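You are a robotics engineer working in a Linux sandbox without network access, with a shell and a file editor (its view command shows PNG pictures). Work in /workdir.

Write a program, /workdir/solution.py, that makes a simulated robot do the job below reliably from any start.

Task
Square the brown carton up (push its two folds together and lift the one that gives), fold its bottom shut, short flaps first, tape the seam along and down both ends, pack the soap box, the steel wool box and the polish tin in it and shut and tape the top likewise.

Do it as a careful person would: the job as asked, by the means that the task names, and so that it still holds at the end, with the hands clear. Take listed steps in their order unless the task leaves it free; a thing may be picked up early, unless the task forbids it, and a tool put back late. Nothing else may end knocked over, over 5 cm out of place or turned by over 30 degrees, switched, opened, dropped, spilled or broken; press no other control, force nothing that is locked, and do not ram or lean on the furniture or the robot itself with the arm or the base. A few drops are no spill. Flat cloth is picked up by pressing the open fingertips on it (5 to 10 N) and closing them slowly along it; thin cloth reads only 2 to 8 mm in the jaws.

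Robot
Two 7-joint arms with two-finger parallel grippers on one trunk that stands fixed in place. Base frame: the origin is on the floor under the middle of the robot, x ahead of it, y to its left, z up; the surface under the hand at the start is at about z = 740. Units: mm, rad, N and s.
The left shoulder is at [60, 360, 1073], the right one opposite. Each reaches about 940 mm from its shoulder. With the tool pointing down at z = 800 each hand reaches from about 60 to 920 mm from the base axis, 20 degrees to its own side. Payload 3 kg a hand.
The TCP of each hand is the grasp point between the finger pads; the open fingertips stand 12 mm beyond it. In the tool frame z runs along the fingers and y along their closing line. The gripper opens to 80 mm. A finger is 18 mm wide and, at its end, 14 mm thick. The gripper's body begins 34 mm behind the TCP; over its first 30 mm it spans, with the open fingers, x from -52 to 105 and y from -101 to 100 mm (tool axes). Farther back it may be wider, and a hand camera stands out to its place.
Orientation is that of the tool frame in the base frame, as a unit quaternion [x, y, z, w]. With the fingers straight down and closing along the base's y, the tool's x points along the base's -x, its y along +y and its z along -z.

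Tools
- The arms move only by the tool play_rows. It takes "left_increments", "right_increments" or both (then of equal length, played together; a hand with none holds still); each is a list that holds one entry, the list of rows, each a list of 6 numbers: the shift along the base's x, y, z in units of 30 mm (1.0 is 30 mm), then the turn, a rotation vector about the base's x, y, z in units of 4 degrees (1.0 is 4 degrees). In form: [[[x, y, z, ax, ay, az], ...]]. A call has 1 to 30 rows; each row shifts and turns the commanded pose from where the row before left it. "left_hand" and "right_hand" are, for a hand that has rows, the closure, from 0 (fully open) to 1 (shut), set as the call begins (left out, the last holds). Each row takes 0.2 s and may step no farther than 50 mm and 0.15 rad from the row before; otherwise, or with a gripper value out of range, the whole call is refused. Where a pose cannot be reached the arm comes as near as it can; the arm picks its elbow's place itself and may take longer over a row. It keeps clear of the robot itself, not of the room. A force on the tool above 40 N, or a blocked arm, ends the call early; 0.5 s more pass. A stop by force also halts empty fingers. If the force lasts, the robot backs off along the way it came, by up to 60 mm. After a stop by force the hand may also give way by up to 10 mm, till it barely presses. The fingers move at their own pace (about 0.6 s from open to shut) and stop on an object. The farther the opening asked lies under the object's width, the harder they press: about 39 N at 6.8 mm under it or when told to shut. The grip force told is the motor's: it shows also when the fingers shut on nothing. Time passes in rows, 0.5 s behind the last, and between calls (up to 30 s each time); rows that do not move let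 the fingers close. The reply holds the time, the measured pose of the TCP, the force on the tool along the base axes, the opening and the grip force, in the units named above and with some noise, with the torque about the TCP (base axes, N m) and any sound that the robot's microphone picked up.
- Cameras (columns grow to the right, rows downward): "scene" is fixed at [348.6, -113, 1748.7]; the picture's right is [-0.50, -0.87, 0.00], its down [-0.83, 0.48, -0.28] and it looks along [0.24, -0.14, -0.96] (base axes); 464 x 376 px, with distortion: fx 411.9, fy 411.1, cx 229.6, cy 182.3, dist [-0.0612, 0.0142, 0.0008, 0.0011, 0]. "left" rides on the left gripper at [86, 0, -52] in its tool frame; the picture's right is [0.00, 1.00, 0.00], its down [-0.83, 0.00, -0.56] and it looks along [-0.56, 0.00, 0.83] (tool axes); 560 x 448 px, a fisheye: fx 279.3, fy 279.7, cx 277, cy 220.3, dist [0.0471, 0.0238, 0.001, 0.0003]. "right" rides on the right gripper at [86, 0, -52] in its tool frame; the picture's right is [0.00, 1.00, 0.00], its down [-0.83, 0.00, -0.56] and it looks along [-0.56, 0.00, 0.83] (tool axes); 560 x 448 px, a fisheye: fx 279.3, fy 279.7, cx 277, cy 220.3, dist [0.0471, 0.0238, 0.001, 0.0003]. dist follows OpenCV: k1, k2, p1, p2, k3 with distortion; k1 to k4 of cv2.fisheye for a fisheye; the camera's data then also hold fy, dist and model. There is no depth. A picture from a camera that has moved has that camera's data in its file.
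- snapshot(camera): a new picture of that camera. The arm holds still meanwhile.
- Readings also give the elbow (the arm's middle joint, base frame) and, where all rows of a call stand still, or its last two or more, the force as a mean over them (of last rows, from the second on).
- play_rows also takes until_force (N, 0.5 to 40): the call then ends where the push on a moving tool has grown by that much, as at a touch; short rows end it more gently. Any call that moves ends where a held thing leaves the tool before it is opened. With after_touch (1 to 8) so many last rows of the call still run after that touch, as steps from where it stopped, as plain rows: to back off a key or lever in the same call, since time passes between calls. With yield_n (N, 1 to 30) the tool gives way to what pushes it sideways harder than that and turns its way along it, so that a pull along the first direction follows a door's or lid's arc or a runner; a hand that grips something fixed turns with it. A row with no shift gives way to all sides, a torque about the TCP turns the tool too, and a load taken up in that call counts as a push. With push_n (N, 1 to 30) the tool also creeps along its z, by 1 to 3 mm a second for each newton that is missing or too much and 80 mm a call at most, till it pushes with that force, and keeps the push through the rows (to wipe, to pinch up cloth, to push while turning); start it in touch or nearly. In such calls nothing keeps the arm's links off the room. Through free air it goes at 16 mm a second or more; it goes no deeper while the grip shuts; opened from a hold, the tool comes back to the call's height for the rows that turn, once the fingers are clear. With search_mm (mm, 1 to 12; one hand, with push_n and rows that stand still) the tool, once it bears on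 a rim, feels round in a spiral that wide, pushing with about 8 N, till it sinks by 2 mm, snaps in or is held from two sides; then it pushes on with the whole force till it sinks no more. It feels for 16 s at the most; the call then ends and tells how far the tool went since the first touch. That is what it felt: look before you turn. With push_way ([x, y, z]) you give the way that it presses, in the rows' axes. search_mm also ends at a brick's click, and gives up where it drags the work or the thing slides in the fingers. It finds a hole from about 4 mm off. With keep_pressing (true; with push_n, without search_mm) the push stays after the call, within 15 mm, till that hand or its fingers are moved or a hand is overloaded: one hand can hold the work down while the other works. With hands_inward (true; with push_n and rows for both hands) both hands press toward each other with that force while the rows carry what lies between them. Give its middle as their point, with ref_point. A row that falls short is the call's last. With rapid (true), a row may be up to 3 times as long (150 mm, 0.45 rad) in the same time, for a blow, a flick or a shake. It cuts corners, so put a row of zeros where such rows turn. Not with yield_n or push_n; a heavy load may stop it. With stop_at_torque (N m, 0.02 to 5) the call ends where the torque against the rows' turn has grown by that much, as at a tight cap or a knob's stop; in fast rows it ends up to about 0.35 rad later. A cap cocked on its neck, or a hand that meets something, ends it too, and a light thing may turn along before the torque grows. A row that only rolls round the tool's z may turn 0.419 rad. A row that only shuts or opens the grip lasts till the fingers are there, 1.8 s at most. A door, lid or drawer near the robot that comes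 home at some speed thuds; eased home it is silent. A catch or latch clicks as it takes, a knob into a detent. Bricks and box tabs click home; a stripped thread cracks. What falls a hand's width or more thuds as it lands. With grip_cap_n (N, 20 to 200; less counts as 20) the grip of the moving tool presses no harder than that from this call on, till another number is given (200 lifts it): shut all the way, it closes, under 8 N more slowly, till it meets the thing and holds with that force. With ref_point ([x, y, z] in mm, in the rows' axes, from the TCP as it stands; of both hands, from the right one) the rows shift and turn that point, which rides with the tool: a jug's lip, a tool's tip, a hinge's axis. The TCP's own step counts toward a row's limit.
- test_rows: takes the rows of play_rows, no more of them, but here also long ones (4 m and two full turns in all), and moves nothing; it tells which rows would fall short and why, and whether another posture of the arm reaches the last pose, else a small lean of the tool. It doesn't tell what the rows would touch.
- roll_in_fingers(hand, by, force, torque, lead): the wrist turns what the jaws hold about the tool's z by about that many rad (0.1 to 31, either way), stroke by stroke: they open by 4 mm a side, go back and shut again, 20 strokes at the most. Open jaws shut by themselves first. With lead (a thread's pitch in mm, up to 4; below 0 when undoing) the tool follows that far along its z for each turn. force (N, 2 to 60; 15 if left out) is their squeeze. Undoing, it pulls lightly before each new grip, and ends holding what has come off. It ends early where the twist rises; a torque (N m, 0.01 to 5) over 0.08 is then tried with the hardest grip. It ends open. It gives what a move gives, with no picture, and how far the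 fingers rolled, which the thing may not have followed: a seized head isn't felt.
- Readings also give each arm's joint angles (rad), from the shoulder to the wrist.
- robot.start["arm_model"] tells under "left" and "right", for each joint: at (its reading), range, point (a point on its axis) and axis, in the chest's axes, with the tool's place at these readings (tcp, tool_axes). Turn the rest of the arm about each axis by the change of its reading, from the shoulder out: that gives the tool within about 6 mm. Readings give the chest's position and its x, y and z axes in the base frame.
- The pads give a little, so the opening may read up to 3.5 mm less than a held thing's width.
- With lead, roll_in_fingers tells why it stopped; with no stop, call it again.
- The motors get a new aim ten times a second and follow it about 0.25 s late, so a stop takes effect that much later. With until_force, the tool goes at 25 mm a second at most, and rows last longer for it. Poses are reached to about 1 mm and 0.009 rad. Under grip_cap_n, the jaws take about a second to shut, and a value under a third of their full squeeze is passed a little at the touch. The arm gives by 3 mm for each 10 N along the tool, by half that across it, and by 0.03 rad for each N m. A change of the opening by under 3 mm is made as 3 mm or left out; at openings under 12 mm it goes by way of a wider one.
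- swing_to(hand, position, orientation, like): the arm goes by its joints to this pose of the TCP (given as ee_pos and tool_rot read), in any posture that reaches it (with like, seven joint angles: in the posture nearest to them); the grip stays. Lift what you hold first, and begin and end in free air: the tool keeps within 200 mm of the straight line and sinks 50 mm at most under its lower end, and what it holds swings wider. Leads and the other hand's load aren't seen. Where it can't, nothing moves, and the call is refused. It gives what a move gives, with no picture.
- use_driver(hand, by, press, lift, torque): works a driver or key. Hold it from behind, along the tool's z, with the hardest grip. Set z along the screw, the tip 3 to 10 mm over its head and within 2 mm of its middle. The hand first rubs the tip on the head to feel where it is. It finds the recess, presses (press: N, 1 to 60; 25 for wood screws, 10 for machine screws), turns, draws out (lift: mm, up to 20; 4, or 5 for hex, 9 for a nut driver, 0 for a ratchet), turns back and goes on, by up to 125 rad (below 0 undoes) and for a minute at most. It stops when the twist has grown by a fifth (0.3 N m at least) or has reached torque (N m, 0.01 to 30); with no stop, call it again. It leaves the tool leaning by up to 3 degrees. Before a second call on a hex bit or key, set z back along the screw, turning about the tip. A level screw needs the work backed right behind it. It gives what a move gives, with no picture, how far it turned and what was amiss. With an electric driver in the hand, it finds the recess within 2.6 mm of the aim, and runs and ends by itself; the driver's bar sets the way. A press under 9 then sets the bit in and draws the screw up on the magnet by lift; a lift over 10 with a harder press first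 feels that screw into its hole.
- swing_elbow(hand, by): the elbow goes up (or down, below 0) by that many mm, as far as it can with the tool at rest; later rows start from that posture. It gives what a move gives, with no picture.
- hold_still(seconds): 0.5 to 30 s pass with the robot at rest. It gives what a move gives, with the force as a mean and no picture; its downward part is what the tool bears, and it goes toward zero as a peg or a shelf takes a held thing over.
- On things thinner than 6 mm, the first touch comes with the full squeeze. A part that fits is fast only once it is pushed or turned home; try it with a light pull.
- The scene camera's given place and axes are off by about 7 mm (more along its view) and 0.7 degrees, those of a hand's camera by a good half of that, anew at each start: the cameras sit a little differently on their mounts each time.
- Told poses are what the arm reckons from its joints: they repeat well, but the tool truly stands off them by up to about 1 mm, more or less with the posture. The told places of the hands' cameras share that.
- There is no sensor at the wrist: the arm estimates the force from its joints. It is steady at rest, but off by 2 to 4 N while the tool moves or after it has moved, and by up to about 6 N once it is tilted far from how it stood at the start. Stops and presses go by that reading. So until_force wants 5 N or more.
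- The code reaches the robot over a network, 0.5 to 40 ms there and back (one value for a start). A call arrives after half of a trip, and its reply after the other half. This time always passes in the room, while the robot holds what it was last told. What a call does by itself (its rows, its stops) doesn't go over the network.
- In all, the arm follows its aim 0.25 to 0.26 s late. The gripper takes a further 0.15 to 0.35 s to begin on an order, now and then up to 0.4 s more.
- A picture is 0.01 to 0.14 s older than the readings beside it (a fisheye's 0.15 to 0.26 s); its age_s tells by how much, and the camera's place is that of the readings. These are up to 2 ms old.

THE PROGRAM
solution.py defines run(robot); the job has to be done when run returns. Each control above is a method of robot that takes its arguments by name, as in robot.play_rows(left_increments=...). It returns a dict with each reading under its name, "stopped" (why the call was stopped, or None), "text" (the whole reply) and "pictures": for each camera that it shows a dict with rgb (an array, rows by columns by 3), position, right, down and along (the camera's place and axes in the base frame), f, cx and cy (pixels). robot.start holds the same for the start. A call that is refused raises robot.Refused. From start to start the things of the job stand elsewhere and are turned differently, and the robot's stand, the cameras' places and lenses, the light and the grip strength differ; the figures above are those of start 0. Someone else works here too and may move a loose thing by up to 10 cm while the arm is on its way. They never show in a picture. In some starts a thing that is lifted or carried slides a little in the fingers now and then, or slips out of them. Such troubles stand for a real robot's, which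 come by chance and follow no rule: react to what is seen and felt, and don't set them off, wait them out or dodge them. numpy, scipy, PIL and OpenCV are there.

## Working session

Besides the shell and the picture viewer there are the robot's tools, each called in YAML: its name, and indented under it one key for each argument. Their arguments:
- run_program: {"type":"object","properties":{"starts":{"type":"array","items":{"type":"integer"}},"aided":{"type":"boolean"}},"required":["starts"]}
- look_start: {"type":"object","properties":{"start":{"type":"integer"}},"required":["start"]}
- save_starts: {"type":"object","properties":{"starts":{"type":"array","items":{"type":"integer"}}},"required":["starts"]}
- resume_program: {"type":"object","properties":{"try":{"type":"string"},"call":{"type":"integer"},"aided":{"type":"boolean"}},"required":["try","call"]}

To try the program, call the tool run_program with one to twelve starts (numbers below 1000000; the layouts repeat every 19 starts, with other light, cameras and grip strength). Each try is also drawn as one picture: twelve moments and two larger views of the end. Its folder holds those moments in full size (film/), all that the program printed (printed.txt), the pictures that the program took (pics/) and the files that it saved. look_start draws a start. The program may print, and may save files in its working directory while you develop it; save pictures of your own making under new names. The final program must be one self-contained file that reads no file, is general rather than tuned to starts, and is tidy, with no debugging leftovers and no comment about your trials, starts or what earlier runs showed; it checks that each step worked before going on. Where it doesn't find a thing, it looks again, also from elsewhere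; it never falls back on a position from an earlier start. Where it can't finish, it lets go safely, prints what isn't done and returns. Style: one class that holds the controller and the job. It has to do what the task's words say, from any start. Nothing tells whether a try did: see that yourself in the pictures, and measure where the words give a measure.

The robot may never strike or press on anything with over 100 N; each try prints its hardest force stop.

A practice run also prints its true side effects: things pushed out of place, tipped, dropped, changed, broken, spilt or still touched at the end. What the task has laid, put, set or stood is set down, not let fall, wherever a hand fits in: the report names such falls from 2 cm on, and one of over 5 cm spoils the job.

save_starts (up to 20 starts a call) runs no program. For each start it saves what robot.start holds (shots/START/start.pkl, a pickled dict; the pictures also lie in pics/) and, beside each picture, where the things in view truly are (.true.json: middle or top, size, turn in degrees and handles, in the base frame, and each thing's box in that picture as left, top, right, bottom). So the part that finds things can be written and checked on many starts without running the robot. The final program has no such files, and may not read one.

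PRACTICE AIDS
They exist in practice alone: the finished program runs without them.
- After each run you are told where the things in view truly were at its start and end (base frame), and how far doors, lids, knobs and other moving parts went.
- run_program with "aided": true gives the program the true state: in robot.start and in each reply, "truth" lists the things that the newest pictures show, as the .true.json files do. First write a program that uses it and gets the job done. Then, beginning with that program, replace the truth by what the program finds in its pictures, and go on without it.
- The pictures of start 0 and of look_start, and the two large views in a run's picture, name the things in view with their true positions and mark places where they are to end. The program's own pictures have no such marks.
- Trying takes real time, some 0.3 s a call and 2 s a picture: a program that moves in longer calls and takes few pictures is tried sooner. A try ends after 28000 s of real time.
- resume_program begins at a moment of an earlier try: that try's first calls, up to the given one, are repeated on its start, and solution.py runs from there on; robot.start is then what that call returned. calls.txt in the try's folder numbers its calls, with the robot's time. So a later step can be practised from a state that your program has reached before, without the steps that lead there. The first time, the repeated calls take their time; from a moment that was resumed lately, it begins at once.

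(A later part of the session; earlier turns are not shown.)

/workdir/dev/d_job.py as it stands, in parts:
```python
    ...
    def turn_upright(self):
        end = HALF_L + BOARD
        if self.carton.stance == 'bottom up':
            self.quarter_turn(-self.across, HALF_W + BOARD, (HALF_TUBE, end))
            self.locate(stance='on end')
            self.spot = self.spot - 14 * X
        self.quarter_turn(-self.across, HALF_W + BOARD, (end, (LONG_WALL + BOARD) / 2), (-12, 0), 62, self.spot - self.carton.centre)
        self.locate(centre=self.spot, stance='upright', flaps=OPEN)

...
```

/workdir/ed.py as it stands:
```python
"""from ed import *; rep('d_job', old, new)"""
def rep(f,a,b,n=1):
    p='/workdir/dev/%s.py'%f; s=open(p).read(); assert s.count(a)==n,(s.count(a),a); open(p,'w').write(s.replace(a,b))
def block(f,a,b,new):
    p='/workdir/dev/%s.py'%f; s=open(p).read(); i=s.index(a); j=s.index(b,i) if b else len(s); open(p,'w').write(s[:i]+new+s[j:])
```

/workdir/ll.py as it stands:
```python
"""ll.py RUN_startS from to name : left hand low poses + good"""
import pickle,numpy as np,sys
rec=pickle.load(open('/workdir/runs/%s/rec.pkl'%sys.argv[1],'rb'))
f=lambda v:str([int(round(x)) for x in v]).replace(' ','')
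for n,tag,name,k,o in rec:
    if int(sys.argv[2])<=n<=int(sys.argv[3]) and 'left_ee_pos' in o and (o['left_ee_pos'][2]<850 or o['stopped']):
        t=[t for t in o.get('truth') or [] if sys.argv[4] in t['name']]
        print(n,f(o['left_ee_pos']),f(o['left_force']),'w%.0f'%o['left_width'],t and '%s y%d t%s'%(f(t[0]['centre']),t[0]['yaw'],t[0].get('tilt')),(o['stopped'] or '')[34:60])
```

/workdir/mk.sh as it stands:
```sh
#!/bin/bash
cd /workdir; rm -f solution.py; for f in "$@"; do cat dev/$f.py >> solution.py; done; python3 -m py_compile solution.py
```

```bash
cd /workdir && grep -n -E "STAGED|TROUBLE|inside|measured|FAILED|found|fallen" runs/063_start38/log.txt | head -50; python3 ll.py 063_start38 372 430 tin
```

```text
1:   measured upright [506.1  11.7] y13.6 s-0.7 [ -1.  -2. -41. -41.] m1.60 err [1.1 0.2] -0.7
3:   inside soap box None
5:   found soap box [689.6 355.3] 0 err [-0.4  0.3] 0.0
19:   measured upright [506.2  12.2] y13.6 s-0.8 [ -0.  -2. -41. -41.] m1.54 err [1.2 0.7] -0.7
21:   inside soap box 3
25:STAGED 351
27:   inside soap box 4
46:   measured upright [505.4  10.6] y13.9 s-0.7 [ -1.  -2. -41. -40.] m1.55 err [1.4 1.1] -0.4
48:   inside soap box -93
53:   inside polish tin None
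55:   found polish tin [401. 249.] 0 err [ 1. -1.] 0.0
58:   fallen polish tin [401. 249. 740.] 0.0 [400.0, 250.0, 756.0] 180
60:   found polish tin [401. 250.] 0 err [1. 0.] 0.0
74:   measured upright [505.2  10.5] y13.9 s-0.7 [ -1.  -2. -41. -41.] m1.55 err [1.2 1. ] -0.4
76:   inside polish tin 2
80:STAGED 408
82:   inside polish tin 1
94:   measured upright [505.2  10.3] y13.9 s-0.6 [ -0.  -1. -41. -41.] m1.55 err [1.2 0.8] -0.4
96:   inside polish tin 1
387 [403,246,848] [0,0,1] w80 [400,250,756] y-62 t180 
389 [403,247,832] [2,-1,2] w80 [400,250,756] y-62 t180 
390 [404,247,768] [1,1,1] w80 [400,250,756] y-62 t180 
391 [404,247,768] [1,2,1] w53 [400,250,756] y-62 t180 
392 [404,248,848] [2,-1,0] w53 [400,250,836] y-62 t180 
394 [500,26,795] [2,-1,0] w53 [499,31,783] y-98 t180 
395 [501,26,776] [0,0,1] w53 [500,31,763] y-98 t180 
396 [501,26,775] [0,0,2] w62 [500,31,760] y-98 t180 
397 [500,27,815] [0,0,0] w62 [500,31,760] y-98 t180 
412 [501,25,775] [-1,-1,5] w69 [500,31,760] y-98 t180 
413 [501,26,775] [0,0,4] w53 [500,31,760] y-98 t180 
414 [501,26,793] [0,0,0] w53 [500,31,778] y-98 t179 
415 [501,26,775] [0,0,4] w53 [500,31,760] y-98 t180 
416 [501,25,775] [1,0,1] w62 [500,31,760] y-98 t180 
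417 [500,26,813] [0,-1,0] w62 [500,31,760] y-98 t180 
```

```bash
cd /workdir; ./mk.sh $(cat parts) z_final; python3 - <<'E'
import re
s=open('/workdir/solution.py').read()
for n in sorted(set(re.findall(r'\b[A-Z][A-Z_]{1,}\b',s))):
    if len(re.findall(r'\b'+n+r'\b',s))<2: print('once',n)
for n in re.findall(r'def (\w+)',s):
    if len(re.findall(r'\b'+n+r'\b',s))<2: print('unused',n)
print(max(len(l) for l in s.split('\n')), len(s.split('\n')))
E
python3 -m pyflakes solution.py 2>&1 | head
```

```text
once CHAIN_APPROX_SIMPLE
once INTER_LINEAR
once MORPH_CLOSE
once MORPH_ELLIPSE
once MORPH_OPEN
once RETR_EXTERNAL
once TCP
unused __init__
138 1249
python3.13: No module named pyflakes
```

```bash
cd /workdir && python3 - <<'E'
from ed import *
rep('d_job',"            self.spot = self.spot - 14 * X\n","            self.spot = self.spot - 14 * X  # behind the low carton the hands need more room\n")
E
./mk.sh $(cat parts) z_final; cp -r dev old/dev_064
```

```text
(no output)
```

run_program:
  starts: [57,58,59,60,61,62,63,64,65,66]
  aided: false

```text
start 57: the program ran to its end; ended at 952 s after 505 calls; force stops 0; side effects: none; picture: runs/064_start57/film.png
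truly, at the start (base frame, mm): brown carton middle [503.0, -245.0, 742.0], turned -79.0 degrees; soap box middle [667.0, -18.0, 757.0], turned 109.0 degrees; brown carton inside top [459.0, -254.0, 818.0], turned -79.0 degrees; steel wool box middle [487.0, -31.0, 760.0], turned 38.0 degrees; polish tin middle [499.0, 118.0, 756.0], turned -109.0 degrees; brown carton back bottom flap middle [443.0, -409.0, 751.0], turned to 0.0 degrees (shut 90.0, open 0.0); brown carton back wall middle [531.0, -393.0, 751.0], turned to 178.0 degrees (shut 90.0, open 0.0); brown carton front bottom flap middle [415.0, -262.0, 742.0], turned to 0.0 degrees (shut 90.0, open 0.0); brown carton left bottom flap middle [413.0, -227.0, 748.0], turned to 0.0 degrees (shut 90.0, open 0.0); brown carton left wall middle [496.0, -211.0, 748.0], turned to 2.0 degrees (shut 90.0, open 0.0); brown carton back top flap middle [618.0, -376.0, 751.0], turned to 0.0 degrees (shut 90.0, open 0.0); brown carton front top flap middle [590.0, -229.0, 742.0], turned to 0.0 degrees (shut 90.0, open 0.0); brown carton left top flap middle [580.0, -195.0, 748.0], turned to 0.0 degrees (shut 90.0, open 0.0); orange cloth middle [763.0, 180.0, 766.0], its own corners [[837.0, 143.0, 743.0], [753.0, 228.0, 743.0], [665.0, 235.0, 743.0], [762.0, 56.0, 743.0]], 28% lying open; red tape gun middle [574.0, -586.0, 769.0], turned 10.0 degrees
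truly, at the end (base frame, mm): brown carton middle [474.0, 87.0, 792.0], turned 19.0 degrees; brown carton front top flap middle [486.0, 51.0, 843.0], turned to 90.3 degrees (shut 90.0, open 0.0); brown carton left top flap middle [430.0, -9.0, 839.0], turned to 90.0 degrees (shut 90.0, open 0.0); brown carton back top flap middle [514.0, -21.0, 843.0], turned to 90.2 degrees (shut 90.0, open 0.0); brown carton right top flap middle [570.0, 39.0, 839.0], turned to 90.0 degrees (shut 90.0, open 0.0); brown carton left wall middle [394.0, -22.0, 792.0], turned to 89.3 degrees (shut 90.0, open 0.0); brown carton back wall middle [526.0, -57.0, 792.0], turned to 90.7 degrees (shut 90.0, open 0.0); brown carton right wall middle [606.0, 52.0, 792.0], turned to 89.3 degrees (shut 90.0, open 0.0)
truly, parts that move: brown carton back bottom flap turns from 90 (shut) to 0 (open) degrees: 0 at the start, 0 to 90.3 on the way, 90 at the end; brown carton back wall turns from 90 (shut) to 0 (open) degrees: 178 at the start, 45 to 178 on the way, 90.7 at the end; brown carton front bottom flap turns from 90 (shut) to 0 (open) degrees: 0 at the start, -2 to 90.3 on the way, 90 at the end; brown carton left bottom flap turns from 90 (shut) to 0 (open) degrees: 0 at the start, 0 to 141.5 on the way, 89.7 at the end; brown carton left wall turns from 90 (shut) to 0 (open) degrees: 2 at the start, 2 to 135 on the way, 89.3 at the end; brown carton back top flap turns from 90 (shut) to 0 (open) degrees: 0 at the start, -73.4 to 90.3 on the way, 90.2 at the end; brown carton front top flap turns from 90 (shut) to 0 (open) degrees: 0 at the start, -73.5 to 90.3 on the way, 90.3 at the end; brown carton left top flap turns from 90 (shut) to 0 (open) degrees: 0 at the start, -5.6 to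 131.8 on the way, 90 at the end
Stopped: a pose was out of reach. Not done: putting the tape gun back.

start 58: the program ran to its end; ended at 754 s after 382 calls; force stops 0; side effects: none; picture: runs/064_start58/film.png
truly, at the start (base frame, mm): brown carton middle [638.0, -104.0, 742.0], turned -111.0 degrees; soap box middle [642.0, 129.0, 757.0], turned 114.0 degrees; brown carton inside top [596.0, -88.0, 818.0], turned -111.0 degrees; steel wool box middle [500.0, 129.0, 760.0], turned -99.0 degrees; polish tin middle [532.0, 297.0, 756.0], turned -150.0 degrees; brown carton back top flap middle [668.0, -275.0, 751.0], turned to 0.0 degrees (shut 90.0, open 0.0); brown carton back wall middle [585.0, -244.0, 751.0], turned to 178.0 degrees (shut 90.0, open 0.0); brown carton front top flap middle [721.0, -135.0, 742.0], turned to 0.0 degrees (shut 90.0, open 0.0); brown carton left top flap middle [730.0, -101.0, 748.0], turned to 0.0 degrees (shut 90.0, open 0.0); brown carton left wall middle [650.0, -71.0, 748.0], turned to 2.0 degrees (shut 90.0, open 0.0); brown carton back bottom flap middle [502.0, -212.0, 751.0], turned to 0.0 degrees (shut 90.0, open 0.0); brown carton right bottom flap middle [493.0, -247.0, 744.0], turned to -0.0 degrees (shut 90.0, open 0.0); brown carton front bottom flap middle [555.0, -72.0, 742.0], turned to 0.0 degrees (shut 90.0, open 0.0); brown carton left bottom flap middle [571.0, -41.0, 748.0], turned to 0.0 degrees (shut 90.0, open 0.0); red tape gun middle [674.0, -436.0, 769.0], turned 10.0 degrees; carton leaflet middle [959.0, -167.0, 873.0], turned -88.0 degrees
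truly, at the end (base frame, mm): brown carton middle [495.0, 77.0, 792.0], turned 17.0 degrees; brown carton left top flap middle [448.0, -18.0, 839.0], turned to 90.0 degrees (shut 90.0, open 0.0); brown carton front top flap middle [507.0, 40.0, 843.0], turned to 90.3 degrees (shut 90.0, open 0.0); brown carton back top flap middle [531.0, -33.0, 843.0], turned to 90.2 degrees (shut 90.0, open 0.0); brown carton left wall middle [412.0, -29.0, 792.0], turned to 89.4 degrees (shut 90.0, open 0.0); brown carton back wall middle [542.0, -70.0, 792.0], turned to 90.6 degrees (shut 90.0, open 0.0); brown carton right top flap middle [589.0, 25.0, 839.0], turned to 90.0 degrees (shut 90.0, open 0.0); brown carton front bottom flap middle [507.0, 40.0, 742.0], turned to 90.0 degrees (shut 90.0, open 0.0)
truly, parts that move: brown carton back top flap turns from 90 (shut) to 0 (open) degrees: 0 at the start, -72.8 to 90.3 on the way, 90.2 at the end; brown carton back wall turns from 90 (shut) to 0 (open) degrees: 178 at the start, 45 to 178 on the way, 90.6 at the end; brown carton front top flap turns from 90 (shut) to 0 (open) degrees: 0 at the start, -72.9 to 90.3 on the way, 90.3 at the end; brown carton left top flap turns from 90 (shut) to 0 (open) degrees: 0 at the start, -5.4 to 130.7 on the way, 90 at the end; brown carton left wall turns from 90 (shut) to 0 (open) degrees: 2 at the start, 2 to 135 on the way, 89.4 at the end; brown carton back bottom flap turns from 90 (shut) to 0 (open) degrees: 0 at the start, 0 to 90.3 on the way, 90 at the end; brown carton right bottom flap turns from 90 (shut) to 0 (open) degrees: -0 at the start, -0 to 141.7 on the way, 89.7 at the end; brown carton front bottom flap turns from 90 (shut) to 0 (open) degrees: 0 at the start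, -1.9 to 90.3 on the way, 90 at the end
The carton is packed and taped.

start 59: the program ran to its end; ended at 946 s after 495 calls; force stops 0; side effects: none; picture: runs/064_start59/film.png
truly, at the start (base frame, mm): brown carton middle [641.0, -180.0, 742.0], turned -105.0 degrees; soap box middle [749.0, 34.0, 757.0], turned -2.0 degrees; brown carton inside top [598.0, -168.0, 818.0], turned -105.0 degrees; steel wool box middle [636.0, 163.0, 760.0], turned -76.0 degrees; polish tin middle [529.0, -4.0, 756.0], turned 131.0 degrees; brown carton back bottom flap middle [516.0, -302.0, 751.0], turned to 0.0 degrees (shut 90.0, open 0.0); brown carton front bottom flap middle [555.0, -157.0, 742.0], turned to 0.0 degrees (shut 90.0, open 0.0); brown carton back wall middle [602.0, -325.0, 751.0], turned to 178.0 degrees (shut 90.0, open 0.0); brown carton left bottom flap middle [568.0, -124.0, 748.0], turned to 0.0 degrees (shut 90.0, open 0.0); brown carton left wall middle [650.0, -146.0, 748.0], turned to 2.0 degrees (shut 90.0, open 0.0); brown carton back top flap middle [688.0, -348.0, 751.0], turned to 0.0 degrees (shut 90.0, open 0.0); brown carton front top flap middle [727.0, -203.0, 742.0], turned to 0.0 degrees (shut 90.0, open 0.0); orange cloth middle [863.0, 230.0, 766.0], its own corners [[937.0, 193.0, 743.0], [854.0, 277.0, 743.0], [766.0, 285.0, 743.0], [862.0, 106.0, 743.0]], 28% lying open; brown carton left top flap middle [732.0, -168.0, 748.0], turned to 0.0 degrees (shut 90.0, open 0.0); red tape gun middle [674.0, -536.0, 769.0], turned 10.0 degrees
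truly, at the end (base frame, mm): brown carton middle [508.0, 81.0, 792.0], turned 16.0 degrees; brown carton left top flap middle [459.0, -12.0, 839.0], turned to 90.0 degrees (shut 90.0, open 0.0); brown carton front top flap middle [518.0, 45.0, 843.0], turned to 90.3 degrees (shut 90.0, open 0.0); brown carton back top flap middle [541.0, -29.0, 843.0], turned to 90.1 degrees (shut 90.0, open 0.0); brown carton left wall middle [422.0, -23.0, 792.0], turned to 89.3 degrees (shut 90.0, open 0.0); brown carton back wall middle [552.0, -66.0, 792.0], turned to 90.7 degrees (shut 90.0, open 0.0); brown carton right top flap middle [601.0, 28.0, 839.0], turned to 90.0 degrees (shut 90.0, open 0.0); brown carton right wall middle [637.0, 39.0, 792.0], turned to 89.3 degrees (shut 90.0, open 0.0)
truly, parts that move: brown carton back bottom flap turns from 90 (shut) to 0 (open) degrees: 0 at the start, 0 to 90.3 on the way, 90 at the end; brown carton front bottom flap turns from 90 (shut) to 0 (open) degrees: 0 at the start, -1.9 to 90.3 on the way, 90 at the end; brown carton back wall turns from 90 (shut) to 0 (open) degrees: 178 at the start, 45 to 178 on the way, 90.7 at the end; brown carton left bottom flap turns from 90 (shut) to 0 (open) degrees: 0 at the start, 0 to 145.2 on the way, 89.7 at the end; brown carton left wall turns from 90 (shut) to 0 (open) degrees: 2 at the start, 2 to 135 on the way, 89.3 at the end; brown carton back top flap turns from 90 (shut) to 0 (open) degrees: 0 at the start, -73 to 90.3 on the way, 90.1 at the end; brown carton front top flap turns from 90 (shut) to 0 (open) degrees: 0 at the start, -72.6 to 90.3 on the way, 90.3 at the end; brown carton left top flap turns from 90 (shut) to 0 (open) degrees: 0 at the start, -5.5 to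 131.9 on the way, 90 at the end
The carton is packed and taped.

start 60: the program ran to its end; ended at 760 s after 382 calls; force stops 0; side effects: none; picture: runs/064_start60/film.png
truly, at the start (base frame, mm): brown carton middle [498.0, -136.0, 742.0], turned -90.0 degrees; soap box middle [595.0, 85.0, 757.0], turned -90.0 degrees; brown carton inside top [453.0, -136.0, 818.0], turned -90.0 degrees; steel wool box middle [312.0, 101.0, 760.0], turned 78.0 degrees; polish tin middle [562.0, 205.0, 756.0], turned 74.0 degrees; brown carton back wall middle [498.0, -286.0, 751.0], turned to 178.0 degrees (shut 90.0, open 0.0); brown carton back top flap middle [586.0, -286.0, 751.0], turned to 0.0 degrees (shut 90.0, open 0.0); brown carton back bottom flap middle [409.0, -286.0, 751.0], turned to 0.0 degrees (shut 90.0, open 0.0); orange cloth middle [713.0, 280.0, 766.0], its own corners [[787.0, 243.0, 743.0], [704.0, 327.0, 743.0], [616.0, 335.0, 743.0], [712.0, 156.0, 743.0]], 28% lying open; red tape gun middle [524.0, -486.0, 769.0], turned 10.0 degrees; brown carton front top flap middle [587.0, -136.0, 742.0], turned to 0.0 degrees (shut 90.0, open 0.0); brown carton left wall middle [498.0, -101.0, 748.0], turned to 2.0 degrees (shut 90.0, open 0.0); brown carton front bottom flap middle [409.0, -136.0, 742.0], turned to 0.0 degrees (shut 90.0, open 0.0); brown carton left top flap middle [583.0, -101.0, 748.0], turned to 0.0 degrees (shut 90.0, open 0.0); carton leaflet middle [789.0, -180.0, 873.0], turned -90.0 degrees; brown carton left bottom flap middle [413.0, -101.0, 748.0], turned to 0.0 degrees (shut 90.0, open 0.0)
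truly, at the end (base frame, mm): brown carton middle [475.0, 80.0, 792.0], turned 16.0 degrees; brown carton left top flap middle [425.0, -14.0, 839.0], turned to 90.0 degrees (shut 90.0, open 0.0); brown carton front top flap middle [485.0, 43.0, 843.0], turned to 90.3 degrees (shut 90.0, open 0.0); brown carton back top flap middle [506.0, -32.0, 843.0], turned to 90.2 degrees (shut 90.0, open 0.0); brown carton left wall middle [388.0, -25.0, 792.0], turned to 89.9 degrees (shut 90.0, open 0.0); brown carton back wall middle [517.0, -68.0, 792.0], turned to 90.1 degrees (shut 90.0, open 0.0); brown carton right top flap middle [567.0, 26.0, 839.0], turned to 90.0 degrees (shut 90.0, open 0.0); orange cloth middle [713.0, 280.0, 766.0], its own corners [[787.0, 243.0, 743.0], [704.0, 327.0, 743.0], [616.0, 335.0, 743.0], [712.0, 156.0, 743.0]], 28% lying open; carton leaflet middle [789.0, -180.0, 873.0], turned -90.0 degrees
truly, parts that move: brown carton back wall turns from 90 (shut) to 0 (open) degrees: 178 at the start, 45 to 178 on the way, 90.1 at the end; brown carton back top flap turns from 90 (shut) to 0 (open) degrees: 0 at the start, -73.2 to 90.3 on the way, 90.2 at the end; brown carton back bottom flap turns from 90 (shut) to 0 (open) degrees: 0 at the start, 0 to 90.3 on the way, 90 at the end; brown carton front top flap turns from 90 (shut) to 0 (open) degrees: 0 at the start, -73.1 to 90.3 on the way, 90.3 at the end; brown carton left wall turns from 90 (shut) to 0 (open) degrees: 2 at the start, 2 to 135 on the way, 89.9 at the end; brown carton front bottom flap turns from 90 (shut) to 0 (open) degrees: 0 at the start, -1.9 to 90.3 on the way, 90 at the end; brown carton left top flap turns from 90 (shut) to 0 (open) degrees: 0 at the start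, -5.1 to 130.8 on the way, 90 at the end; brown carton left bottom flap turns from 90 (shut) to 0 (open) degrees: 0 at the start, 0 to 142 on the way, 89.7 at the end
The carton is packed and taped.

start 61: the program ran to its end; ended at 756 s after 382 calls; force stops 0; side effects: none; picture: runs/064_start61/film.png
truly, at the start (base frame, mm): brown carton middle [570.0, -93.0, 742.0], turned -67.0 degrees; soap box middle [550.0, 175.0, 757.0], turned -143.0 degrees; brown carton inside top [529.0, -110.0, 818.0], turned -67.0 degrees; steel wool box middle [770.0, 112.0, 760.0], turned -83.0 degrees; polish tin middle [425.0, 245.0, 756.0], turned 68.0 degrees; brown carton back wall middle [628.0, -231.0, 751.0], turned to 178.0 degrees (shut 90.0, open 0.0); brown carton back bottom flap middle [546.0, -266.0, 751.0], turned to 0.0 degrees (shut 90.0, open 0.0); brown carton back top flap middle [710.0, -197.0, 751.0], turned to 0.0 degrees (shut 90.0, open 0.0); brown carton front bottom flap middle [488.0, -128.0, 742.0], turned to 0.0 degrees (shut 90.0, open 0.0); red tape gun middle [624.0, -436.0, 769.0], turned 10.0 degrees; brown carton left wall middle [556.0, -61.0, 748.0], turned to 2.0 degrees (shut 90.0, open 0.0); brown carton front top flap middle [652.0, -59.0, 742.0], turned to 0.0 degrees (shut 90.0, open 0.0); brown carton left bottom flap middle [478.0, -94.0, 748.0], turned to 0.0 degrees (shut 90.0, open 0.0); brown carton left top flap middle [635.0, -28.0, 748.0], turned to 0.0 degrees (shut 90.0, open 0.0); orange cloth middle [813.0, 330.0, 766.0], its own corners [[887.0, 293.0, 743.0], [803.0, 378.0, 743.0], [715.0, 385.0, 743.0], [812.0, 206.0, 743.0]], 28% lying open; carton leaflet middle [944.0, -53.0,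 873.0], turned -97.0 degrees
truly, at the end (base frame, mm): brown carton middle [478.0, 79.0, 792.0], turned 14.0 degrees; brown carton left top flap middle [426.0, -13.0, 839.0], turned to 90.0 degrees (shut 90.0, open 0.0); brown carton front top flap middle [487.0, 42.0, 843.0], turned to 90.3 degrees (shut 90.0, open 0.0); brown carton back top flap middle [508.0, -33.0, 843.0], turned to 90.2 degrees (shut 90.0, open 0.0); brown carton left wall middle [389.0, -23.0, 792.0], turned to 89.3 degrees (shut 90.0, open 0.0); brown carton back wall middle [517.0, -70.0, 792.0], turned to 90.7 degrees (shut 90.0, open 0.0); brown carton right top flap middle [569.0, 23.0, 839.0], turned to 90.0 degrees (shut 90.0, open 0.0); brown carton right wall middle [606.0, 32.0, 792.0], turned to 89.3 degrees (shut 90.0, open 0.0)
truly, parts that move: brown carton back wall turns from 90 (shut) to 0 (open) degrees: 178 at the start, 45 to 178 on the way, 90.7 at the end; brown carton back bottom flap turns from 90 (shut) to 0 (open) degrees: 0 at the start, 0 to 90.3 on the way, 90 at the end; brown carton back top flap turns from 90 (shut) to 0 (open) degrees: 0 at the start, -72.7 to 90.3 on the way, 90.2 at the end; brown carton front bottom flap turns from 90 (shut) to 0 (open) degrees: 0 at the start, -2 to 90.3 on the way, 90 at the end; brown carton left wall turns from 90 (shut) to 0 (open) degrees: 2 at the start, 2 to 135 on the way, 89.3 at the end; brown carton front top flap turns from 90 (shut) to 0 (open) degrees: 0 at the start, -72.9 to 90.3 on the way, 90.3 at the end; brown carton left bottom flap turns from 90 (shut) to 0 (open) degrees: 0 at the start, 0 to 143.6 on the way, 89.7 at the end; brown carton left top flap turns from 90 (shut) to 0 (open) degrees: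 0 at the start, -5.2 to 130.9 on the way, 90 at the end
The carton is packed and taped.

start 62: the program ran to its end; ended at 757 s after 382 calls; force stops 0; side effects: none; picture: runs/064_start62/film.png
truly, at the start (base frame, mm): brown carton middle [458.0, -188.0, 742.0], turned -66.0 degrees; soap box middle [558.0, 33.0, 757.0], turned -25.0 degrees; brown carton inside top [417.0, -206.0, 818.0], turned -66.0 degrees; steel wool box middle [405.0, 148.0, 760.0], turned 173.0 degrees; polish tin middle [668.0, 81.0, 756.0], turned -11.0 degrees; brown carton back wall middle [518.0, -325.0, 751.0], turned to 178.0 degrees (shut 90.0, open 0.0); brown carton back bottom flap middle [437.0, -361.0, 751.0], turned to 0.0 degrees (shut 90.0, open 0.0); red tape gun middle [574.0, -536.0, 769.0], turned 10.0 degrees; brown carton back top flap middle [600.0, -289.0, 751.0], turned to 0.0 degrees (shut 90.0, open 0.0); orange cloth middle [763.0, 230.0, 766.0], its own corners [[837.0, 193.0, 743.0], [753.0, 278.0, 743.0], [665.0, 285.0, 743.0], [762.0, 106.0, 743.0]], 28% lying open; brown carton front bottom flap middle [376.0, -224.0, 742.0], turned to 0.0 degrees (shut 90.0, open 0.0); brown carton left wall middle [444.0, -156.0, 748.0], turned to 2.0 degrees (shut 90.0, open 0.0); brown carton left bottom flap middle [366.0, -190.0, 748.0], turned to 0.0 degrees (shut 90.0, open 0.0); carton leaflet middle [781.0, -222.0, 873.0], turned -89.0 degrees; brown carton front top flap middle [539.0, -152.0, 742.0], turned to 0.0 degrees (shut 90.0, open 0.0); brown carton left top flap middle [521.0, -122.0, 748.0], turned to 0.0 degrees (shut 90.0, open 0.0)
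truly, at the end (base frame, mm): brown carton middle [478.0, 82.0, 792.0], turned 15.0 degrees; brown carton left top flap middle [426.0, -11.0, 839.0], turned to 90.0 degrees (shut 90.0, open 0.0); brown carton front top flap middle [488.0, 45.0, 843.0], turned to 90.3 degrees (shut 90.0, open 0.0); brown carton back top flap middle [508.0, -30.0, 843.0], turned to 90.2 degrees (shut 90.0, open 0.0); brown carton left wall middle [390.0, -21.0, 792.0], turned to 89.7 degrees (shut 90.0, open 0.0); brown carton back wall middle [517.0, -67.0, 792.0], turned to 90.3 degrees (shut 90.0, open 0.0); brown carton right top flap middle [569.0, 26.0, 839.0], turned to 90.0 degrees (shut 90.0, open 0.0); brown carton right wall middle [606.0, 36.0, 792.0], turned to 89.7 degrees (shut 90.0, open 0.0); carton leaflet middle [781.0, -222.0, 873.0], turned -89.0 degrees; orange cloth middle [763.0, 230.0, 766.0], its own corners [[837.0, 193.0, 743.0], [753.0, 278.0, 743.0], [665.0, 285.0, 743.0], [762.0, 106.0, 743.0]], 28% lying open
truly, parts that move: brown carton back wall turns from 90 (shut) to 0 (open) degrees: 178 at the start, 45 to 178 on the way, 90.3 at the end; brown carton back bottom flap turns from 90 (shut) to 0 (open) degrees: 0 at the start, 0 to 90.3 on the way, 90 at the end; brown carton back top flap turns from 90 (shut) to 0 (open) degrees: 0 at the start, -73.1 to 90.3 on the way, 90.2 at the end; brown carton front bottom flap turns from 90 (shut) to 0 (open) degrees: 0 at the start, -1.9 to 90.3 on the way, 90 at the end; brown carton left wall turns from 90 (shut) to 0 (open) degrees: 2 at the start, 2 to 135 on the way, 89.7 at the end; brown carton left bottom flap turns from 90 (shut) to 0 (open) degrees: 0 at the start, 0 to 143.5 on the way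, 89.7 at the end; brown carton front top flap turns from 90 (shut) to 0 (open) degrees: 0 at the start, -72.9 to 90.3 on the way, 90.3 at the end; brown carton left top flap turns from 90 (shut) to 0 (open) degrees: 0 at the start, -4.9 to 130.7 on the way, 90 at the end
The carton is packed and taped.

start 63: the program ran to its end; ended at 755 s after 382 calls; force stops 0; side effects: none; picture: runs/064_start63/film.png
truly, at the start (base frame, mm): brown carton middle [541.0, -52.0, 742.0], turned -111.0 degrees; soap box middle [746.0, 197.0, 757.0], turned -65.0 degrees; brown carton inside top [500.0, -36.0, 818.0], turned -111.0 degrees; steel wool box middle [542.0, 336.0, 760.0], turned 19.0 degrees; polish tin middle [578.0, 175.0, 756.0], turned 75.0 degrees; brown carton back top flap middle [571.0, -223.0, 751.0], turned to 0.0 degrees (shut 90.0, open 0.0); brown carton front top flap middle [624.0, -83.0, 742.0], turned to 0.0 degrees (shut 90.0, open 0.0); brown carton left top flap middle [633.0, -49.0, 748.0], turned to 0.0 degrees (shut 90.0, open 0.0); brown carton back wall middle [488.0, -192.0, 751.0], turned to 178.0 degrees (shut 90.0, open 0.0); brown carton left wall middle [554.0, -19.0, 748.0], turned to 2.0 degrees (shut 90.0, open 0.0); red tape gun middle [624.0, -386.0, 769.0], turned 10.0 degrees; brown carton back bottom flap middle [405.0, -160.0, 751.0], turned to 0.0 degrees (shut 90.0, open 0.0); brown carton front bottom flap middle [458.0, -20.0, 742.0], turned to 0.0 degrees (shut 90.0, open 0.0); brown carton left bottom flap middle [474.0, 11.0, 748.0], turned to 0.0 degrees (shut 90.0, open 0.0); carton leaflet middle [920.0, 25.0, 873.0], turned -86.0 degrees; orange cloth middle [813.0, 380.0, 766.0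], its own corners [[887.0, 343.0, 743.0], [804.0, 427.0, 743.0], [716.0, 435.0, 743.0], [812.0, 256.0, 743.0]], 28% lying open
truly, at the end (base frame, mm): brown carton middle [479.0, 79.0, 792.0], turned 13.0 degrees; brown carton left top flap middle [425.0, -13.0, 839.0], turned to 90.0 degrees (shut 90.0, open 0.0); brown carton front top flap middle [488.0, 42.0, 843.0], turned to 90.3 degrees (shut 90.0, open 0.0); brown carton back top flap middle [506.0, -34.0, 843.0], turned to 90.2 degrees (shut 90.0, open 0.0); brown carton left wall middle [388.0, -21.0, 792.0], turned to 89.8 degrees (shut 90.0, open 0.0); brown carton back wall middle [514.0, -71.0, 792.0], turned to 90.2 degrees (shut 90.0, open 0.0); brown carton right top flap middle [569.0, 21.0, 839.0], turned to 90.0 degrees (shut 90.0, open 0.0); red tape gun middle [625.0, -385.0, 769.0], turned 11.0 degrees
truly, parts that move: brown carton back top flap turns from 90 (shut) to 0 (open) degrees: 0 at the start, -73.1 to 90.3 on the way, 90.2 at the end; brown carton front top flap turns from 90 (shut) to 0 (open) degrees: 0 at the start, -73.3 to 90.3 on the way, 90.3 at the end; brown carton left top flap turns from 90 (shut) to 0 (open) degrees: 0 at the start, -5.2 to 130.4 on the way, 90 at the end; brown carton back wall turns from 90 (shut) to 0 (open) degrees: 178 at the start, 45 to 178 on the way, 90.2 at the end; brown carton left wall turns from 90 (shut) to 0 (open) degrees: 2 at the start, 2 to 135 on the way, 89.8 at the end; brown carton back bottom flap turns from 90 (shut) to 0 (open) degrees: 0 at the start, 0 to 90.3 on the way, 90 at the end; brown carton front bottom flap turns from 90 (shut) to 0 (open) degrees: 0 at the start, -1.9 to 90.3 on the way, 90 at the end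; brown carton left bottom flap turns from 90 (shut) to 0 (open) degrees: 0 at the start, 0 to 139.2 on the way, 89.7 at the end
The carton is packed and taped.

start 64: the program ran to its end; ended at 773 s after 380 calls; force stops 0; side effects: none; picture: runs/064_start64/film.png
truly, at the start (base frame, mm): brown carton middle [596.0, -45.0, 742.0], turned -65.0 degrees; soap box middle [791.0, 126.0, 757.0], turned 63.0 degrees; brown carton inside top [556.0, -64.0, 818.0], turned -65.0 degrees; steel wool box middle [671.0, 261.0, 760.0], turned -85.0 degrees; polish tin middle [499.0, 142.0, 756.0], turned 133.0 degrees; brown carton back bottom flap middle [579.0, -219.0, 751.0], turned to 0.0 degrees (shut 90.0, open 0.0); brown carton back wall middle [659.0, -182.0, 751.0], turned to 178.0 degrees (shut 90.0, open 0.0); red tape gun middle [674.0, -386.0, 769.0], turned 10.0 degrees; brown carton back top flap middle [740.0, -144.0, 751.0], turned to 0.0 degrees (shut 90.0, open 0.0); brown carton front bottom flap middle [516.0, -83.0, 742.0], turned to 0.0 degrees (shut 90.0, open 0.0); brown carton left bottom flap middle [504.0, -49.0, 748.0], turned to 0.0 degrees (shut 90.0, open 0.0); orange cloth middle [863.0, 380.0, 766.0], its own corners [[937.0, 343.0, 743.0], [853.0, 428.0, 743.0], [765.0, 435.0, 743.0], [862.0, 256.0, 743.0]], 28% lying open; brown carton left wall middle [581.0, -14.0, 748.0], turned to 2.0 degrees (shut 90.0, open 0.0); brown carton left top flap middle [659.0, 22.0, 748.0], turned to 0.0 degrees (shut 90.0, open 0.0); brown carton front top flap middle [677.0, -8.0, 742.0], turned to 0.0 degrees (shut 90.0, open 0.0)
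truly, at the end (base frame, mm): brown carton middle [506.0, 81.0, 792.0], turned 15.0 degrees; brown carton left top flap middle [455.0, -12.0, 839.0], turned to 90.0 degrees (shut 90.0, open 0.0); brown carton front top flap middle [515.0, 44.0, 843.0], turned to 90.3 degrees (shut 90.0, open 0.0); brown carton back top flap middle [537.0, -30.0, 843.0], turned to 90.2 degrees (shut 90.0, open 0.0); brown carton left wall middle [418.0, -22.0, 792.0], turned to 89.3 degrees (shut 90.0, open 0.0); brown carton back wall middle [547.0, -67.0, 792.0], turned to 90.7 degrees (shut 90.0, open 0.0); brown carton right top flap middle [598.0, 26.0, 839.0], turned to 90.0 degrees (shut 90.0, open 0.0); brown carton right wall middle [634.0, 36.0, 792.0], turned to 89.3 degrees (shut 90.0, open 0.0); red tape gun middle [675.0, -386.0, 769.0], turned 12.0 degrees
truly, parts that move: brown carton back bottom flap turns from 90 (shut) to 0 (open) degrees: 0 at the start, 0 to 90.3 on the way, 90 at the end; brown carton back wall turns from 90 (shut) to 0 (open) degrees: 178 at the start, 45 to 178 on the way, 90.7 at the end; brown carton back top flap turns from 90 (shut) to 0 (open) degrees: 0 at the start, -72.9 to 90.3 on the way, 90.2 at the end; brown carton front bottom flap turns from 90 (shut) to 0 (open) degrees: 0 at the start, -1.9 to 90.3 on the way, 90 at the end; brown carton left bottom flap turns from 90 (shut) to 0 (open) degrees: 0 at the start, 0 to 145.3 on the way, 89.7 at the end; brown carton left wall turns from 90 (shut) to 0 (open) degrees: 2 at the start, 2 to 135 on the way, 89.3 at the end; brown carton left top flap turns from 90 (shut) to 0 (open) degrees: 0 at the start, -4 to 131.3 on the way, 90 at the end; brown carton front top flap turns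 from 90 (shut) to 0 (open) degrees: 0 at the start, -72.9 to 90.3 on the way, 90.3 at the end
The carton is packed and taped.

start 65: the program ran to its end; ended at 840 s after 431 calls; force stops 0; side effects: none; picture: runs/064_start65/film.png
truly, at the start (base frame, mm): brown carton middle [634.0, -38.0, 742.0], turned -107.0 degrees; soap box middle [743.0, 172.0, 757.0], turned 71.0 degrees; brown carton inside top [592.0, -24.0, 818.0], turned -107.0 degrees; steel wool box middle [650.0, 286.0, 760.0], turned 14.0 degrees; polish tin middle [490.0, 176.0, 756.0], turned 151.0 degrees; brown carton back bottom flap middle [505.0, -154.0, 751.0], turned to 0.0 degrees (shut 90.0, open 0.0); brown carton back wall middle [589.0, -181.0, 751.0], turned to 178.0 degrees (shut 90.0, open 0.0); brown carton right bottom flap middle [498.0, -189.0, 744.0], turned to -0.0 degrees (shut 90.0, open 0.0); brown carton back top flap middle [674.0, -207.0, 751.0], turned to 0.0 degrees (shut 90.0, open 0.0); brown carton left bottom flap middle [564.0, 21.0, 748.0], turned to 0.0 degrees (shut 90.0, open 0.0); brown carton front bottom flap middle [550.0, -11.0, 742.0], turned to 0.0 degrees (shut 90.0, open 0.0); brown carton left wall middle [645.0, -4.0, 748.0], turned to 2.0 degrees (shut 90.0, open 0.0); brown carton front top flap middle [719.0, -64.0, 742.0], turned to 0.0 degrees (shut 90.0, open 0.0); brown carton left top flap middle [726.0, -29.0, 748.0], turned to 0.0 degrees (shut 90.0, open 0.0); red tape gun middle [674.0, -386.0, 769.0], turned 10.0 degrees
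truly, at the end (base frame, mm): brown carton middle [389.0, 87.0, 866.0], turned -139.0 degrees; soap box middle [630.0, 426.0, 757.0], turned -180.0 degrees; brown carton inside top [440.0, 30.0, 911.0], turned -139.0 degrees; steel wool box middle [507.0, 546.0, 760.0], turned 1.0 degrees; polish tin middle [500.0, 426.0, 756.0], turned -169.0 degrees; brown carton left bottom flap middle [494.0, 78.0, 913.0], turned to 90.0 degrees (shut 90.0, open 0.0); brown carton front bottom flap middle [415.0, 59.0, 917.0], turned to 90.3 degrees (shut 90.0, open 0.0); brown carton back bottom flap middle [464.0, -1.0, 917.0], turned to 90.2 degrees (shut 90.0, open 0.0); brown carton right bottom flap middle [384.0, -20.0, 913.0], turned to 90.0 degrees (shut 90.0, open 0.0); brown carton left wall middle [523.0, 103.0, 866.0], turned to 89.1 degrees (shut 90.0, open 0.0); brown carton back wall middle [489.0, -29.0, 866.0], turned to 90.9 degrees (shut 90.0, open 0.0); brown carton right wall middle [355.0, -45.0, 866.0], turned to 89.1 degrees (shut 90.0, open 0.0); brown carton left top flap middle [523.0, 103.0, 782.0], turned to 0.0 degrees (shut 90.0, open 0.0); brown carton front top flap middle [390.0, 87.0, 778.0], turned to 1.0 degrees (shut 90.0, open 0.0); brown carton back top flap middle [490.0, -30.0, 778.0], turned to -1.3 degrees (shut 90.0, open 0.0); brown carton right top flap middle [355.0, -45.0, 782.0], turned to -0.0 degrees (shut 90.0, open 0.0)
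truly, parts that move: brown carton back bottom flap turns from 90 (shut) to 0 (open) degrees: 0 at the start, 0 to 90.3 on the way, 90.2 at the end; brown carton back wall turns from 90 (shut) to 0 (open) degrees: 178 at the start, 45 to 178 on the way, 90.9 at the end; brown carton right bottom flap turns from 90 (shut) to 0 (open) degrees: -0 at the start, -0 to 145.7 on the way, 90 at the end; brown carton back top flap turns from 90 (shut) to 0 (open) degrees: 0 at the start, -1.3 to 2.1 on the way, -1.3 at the end; brown carton left bottom flap turns from 90 (shut) to 0 (open) degrees: 0 at the start, 0 to 142.7 on the way, 90 at the end; brown carton front bottom flap turns from 90 (shut) to 0 (open) degrees: 0 at the start, -1.9 to 90.3 on the way, 90.3 at the end; brown carton left wall turns from 90 (shut) to 0 (open) degrees: 2 at the start, 2 to 135 on the way, 89.1 at the end; brown carton front top flap turns from 90 (shut) to 0 (open) degrees: 0 at the start, -0.5 to 1.5 on the way, 1 at the end
Stopped: a pose was out of reach. Not done: turning the carton upright, opening its top wide, packing the soap box, packing the steel wool box, packing the polish tin, folding the short top flaps, shutting and taping the top, putting the tape gun back.

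start 66: the program ran to its end; ended at 902 s after 475 calls; force stops 0; side effects: none; picture: runs/064_start66/film.png
truly, at the start (base frame, mm): brown carton middle [593.0, -142.0, 742.0], turned -113.0 degrees; soap box middle [680.0, 79.0, 757.0], turned -169.0 degrees; brown carton inside top [552.0, -124.0, 818.0], turned -113.0 degrees; steel wool box middle [537.0, 79.0, 760.0], turned 134.0 degrees; polish tin middle [403.0, -63.0, 756.0], turned -105.0 degrees; brown carton back top flap middle [616.0, -315.0, 751.0], turned to 0.0 degrees (shut 90.0, open 0.0); brown carton left bottom flap middle [529.0, -76.0, 748.0], turned to 0.0 degrees (shut 90.0, open 0.0); brown carton back wall middle [534.0, -280.0, 751.0], turned to 178.0 degrees (shut 90.0, open 0.0); orange cloth middle [763.0, 230.0, 766.0], its own corners [[837.0, 193.0, 743.0], [753.0, 278.0, 743.0], [665.0, 285.0, 743.0], [762.0, 106.0, 743.0]], 28% lying open; red tape gun middle [574.0, -536.0, 769.0], turned 10.0 degrees; brown carton front bottom flap middle [512.0, -107.0, 742.0], turned to 0.0 degrees (shut 90.0, open 0.0); brown carton back bottom flap middle [452.0, -245.0, 751.0], turned to 0.0 degrees (shut 90.0, open 0.0); brown carton right bottom flap middle [442.0, -278.0, 744.0], turned to -0.0 degrees (shut 90.0, open 0.0); brown carton left wall middle [607.0, -110.0, 748.0], turned to 2.0 degrees (shut 90.0, open 0.0); brown carton front top flap middle [675.0, -177.0, 742.0], turned to 0.0 degrees (shut 90.0, open 0.0); brown carton left top flap middle [685.0, -143.0, 748.0], turned to 0.0 degrees (shut 90.0, open 0.0)
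truly, at the end (base frame, mm): brown carton middle [478.0, 81.0, 792.0], turned 16.0 degrees; brown carton left top flap middle [429.0, -13.0, 839.0], turned to 90.0 degrees (shut 90.0, open 0.0); brown carton front top flap middle [488.0, 45.0, 843.0], turned to 90.3 degrees (shut 90.0, open 0.0); brown carton back top flap middle [512.0, -29.0, 843.0], turned to 90.2 degrees (shut 90.0, open 0.0); brown carton left wall middle [393.0, -24.0, 792.0], turned to 89.3 degrees (shut 90.0, open 0.0); brown carton back wall middle [522.0, -66.0, 792.0], turned to 90.7 degrees (shut 90.0, open 0.0); brown carton right top flap middle [571.0, 28.0, 839.0], turned to 90.0 degrees (shut 90.0, open 0.0); brown carton right wall middle [607.0, 39.0, 792.0], turned to 89.3 degrees (shut 90.0, open 0.0); orange cloth middle [763.0, 230.0, 766.0], its own corners [[837.0, 193.0, 743.0], [753.0, 278.0, 743.0], [665.0, 285.0, 743.0], [762.0, 106.0, 743.0]], 28% lying open
truly, parts that move: brown carton back top flap turns from 90 (shut) to 0 (open) degrees: 0 at the start, -72.9 to 90.3 on the way, 90.2 at the end; brown carton left bottom flap turns from 90 (shut) to 0 (open) degrees: 0 at the start, 0 to 141.7 on the way, 89.7 at the end; brown carton back wall turns from 90 (shut) to 0 (open) degrees: 178 at the start, 45 to 178 on the way, 90.7 at the end; brown carton front bottom flap turns from 90 (shut) to 0 (open) degrees: 0 at the start, -1.9 to 90.3 on the way, 90 at the end; brown carton back bottom flap turns from 90 (shut) to 0 (open) degrees: 0 at the start, 0 to 90.3 on the way, 90 at the end; brown carton right bottom flap turns from 90 (shut) to 0 (open) degrees: -0 at the start, -0 to 145.2 on the way, 89.7 at the end; brown carton left wall turns from 90 (shut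) to 0 (open) degrees: 2 at the start, 2 to 135 on the way, 89.3 at the end; brown carton front top flap turns from 90 (shut) to 0 (open) degrees: 0 at the start, -73.3 to 90.3 on the way, 90.3 at the end
The carton is packed and taped.
```

```bash
cd /workdir; ls runs/064_start65 runs/064_start65/pics | head -150 | tr '\n' ' '; echo; sed -n '140,260p' runs/064_start65/calls.txt | cut -c1-150
```

```text
runs/064_start65: calls.txt film film.png pics printed.txt solution.py  runs/064_start65/pics: 000_left.json 000_left.png 000_right.json 000_right.png 000_scene.json 000_scene.png 004_left.json 004_left.png 005_right.json 005_right.png 008_left.json 008_left.png 009_right.json 009_right.png 010_scene.json 010_scene.png 012_left.json 012_left.png 025_left.json 025_left.png 027_left.json 027_left.png 044_left.json 044_left.png 045_scene.json 045_scene.png 047_left.json 047_left.png 049_left.json 049_left.png 052_left.json 052_left.png 064_left.json 064_left.png 067_left.json 067_left.png 080_left.json 080_left.png 085_right.json 085_right.png 096_left.json 096_left.png 097_right.json 097_right.png 099_left.json 099_left.png 101_right.json 101_right.png 103_left.json 103_left.png 104_right.json 104_right.png 106_left.json 106_left.png 107_right.json 107_right.png 132_left.json 132_left.png 133_right.json 133_right.png 145_left.json 145_left.png 146_right.json 146_right.png 159_left.json 159_left.png 160_right.json 160_right.png 173_left.json 173_left.png 174_right.json 174_right.png 185_right.json 185_right.png 186_right.json 186_right.png 191_right.json 191_right.png 196_right.json 196_right.png 228_right.json 228_right.png 232_left.json 232_left.png 233_right.json 233_right.png 234_left.json 234_left.png 235_right.json 235_right.png 237_left.json 237_left.png 240_left.json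 240_left.png 248_left.json 248_left.png 249_right.json 249_right.png 260_right.json 260_right.png 261_right.json 261_right.png 265_right.json 265_right.png 275_right.json 275_right.png 277_right.json 277_right.png 279_right.json 279_right.png 281_right.json 281_right.png 297_right.json 297_right.png 299_right.json 299_right.png 301_right.json 301_right.png 303_right.json 303_right.png 306_right.json 306_right.png 307_right.json 307_right.png 311_right.json 311_right.png 316_right.json 316_right.png 342_left.json 342_left.png 343_right.json 343_right.png 353_right.json 353_right.png 354_right.json 354_right.png 359_right.json 359_right.png 363_right.json 363_right.png 425_left.json 
140 262.6 s swing_to
141 263.4 s swing_to
142 263.4 s snapshot
143 263.5 s snapshot
144 268.8 s play_rows
145 272.7 s play_rows
146 275.1 s play_rows
147 278.6 s play_rows
148 280.7 s play_rows
149 282.4 s play_rows
150 284.2 s play_rows
151 286.7 s play_rows
152 291.0 s play_rows
153 291.1 s snapshot
154 291.2 s snapshot
155 293.6 s play_rows
156 297.1 s play_rows
157 299.1 s play_rows
158 299.1 s snapshot
159 304.3 s play_rows
160 307.0 s play_rows
161 311.1 s play_rows
162 311.2 s snapshot
163 312.0 s play_rows
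164 314.5 s play_rows
165 318.6 s play_rows
166 319.4 s play_rows
167 321.5 s play_rows
168 322.9 s play_rows
169 325.8 s play_rows
170 329.4 s play_rows
171 330.1 s play_rows
172 332.2 s play_rows
173 335.2 s play_rows
174 337.6 s play_rows
175 339.6 s play_rows
176 345.5 s play_rows
177 349.1 s play_rows
178 349.8 s play_rows
179 353.6 s play_rows
180 356.1 s play_rows
181 359.1 s play_rows
182 360.4 s play_rows
183 362.1 s play_rows
184 363.3 s play_rows
185 365.8 s play_rows
186 372.2 s play_rows
187 378.7 s play_rows
188 380.6 s play_rows
189 381.8 s play_rows
190 383.1 s play_rows
191 383.2 s snapshot
192 385.8 s play_rows
193 387.1 s swing_to
194 388.5 s swing_to
195 388.6 s snapshot
196 388.6 s snapshot
197 388.9 s snapshot
198 388.9 s snapshot
199 391.5 s play_rows
200 391.6 s snapshot
201 394.1 s play_rows
202 394.2 s snapshot
203 395.8 s play_rows
204 397.3 s play_rows
205 398.8 s play_rows
206 400.0 s play_rows
207 401.7 s play_rows
208 402.6 s swing_to
209 403.3 s swing_to
210 403.4 s snapshot
211 403.4 s snapshot
212 407.2 s play_rows
213 411.1 s play_rows
214 413.5 s play_rows
215 417.0 s play_rows
216 419.0 s play_rows
217 420.8 s play_rows
218 422.5 s play_rows
219 425.0 s play_rows
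220 428.6 s play_rows
221 428.6 s snapshot
222 428.8 s snapshot
223 430.4 s play_rows
224 433.9 s play_rows
225 435.9 s play_rows
226 435.9 s snapshot
227 440.8 s play_rows
228 442.3 s play_rows
229 444.1 s play_rows
230 445.6 s play_rows
231 447.9 s play_rows
232 449.9 s play_rows
233 451.0 s swing_to
234 453.0 s play_rows
235 453.0 s snapshot
236 454.6 s play_rows
237 454.6 s snapshot
238 456.4 s play_rows
239 456.4 s snapshot
240 458.0 s play_rows
241 458.0 s snapshot
242 459.5 s swing_to
243 465.2 s play_rows
244 471.1 s play_rows
245 472.1 s play_rows
246 478.6 s play_rows
247 479.3 s play_rows
248 484.2 s play_rows
249 485.7 s play_rows
250 487.7 s play_rows
251 489.4 s play_rows
252 490.3 s play_rows
253 492.2 s play_rows
254 493.9 s play_rows
255 494.0 s snapshot
256 496.3 s play_rows
257 496.3 s snapshot
258 498.9 s play_rows
259 498.9 s snapshot
260 500.6 s play_rows
```

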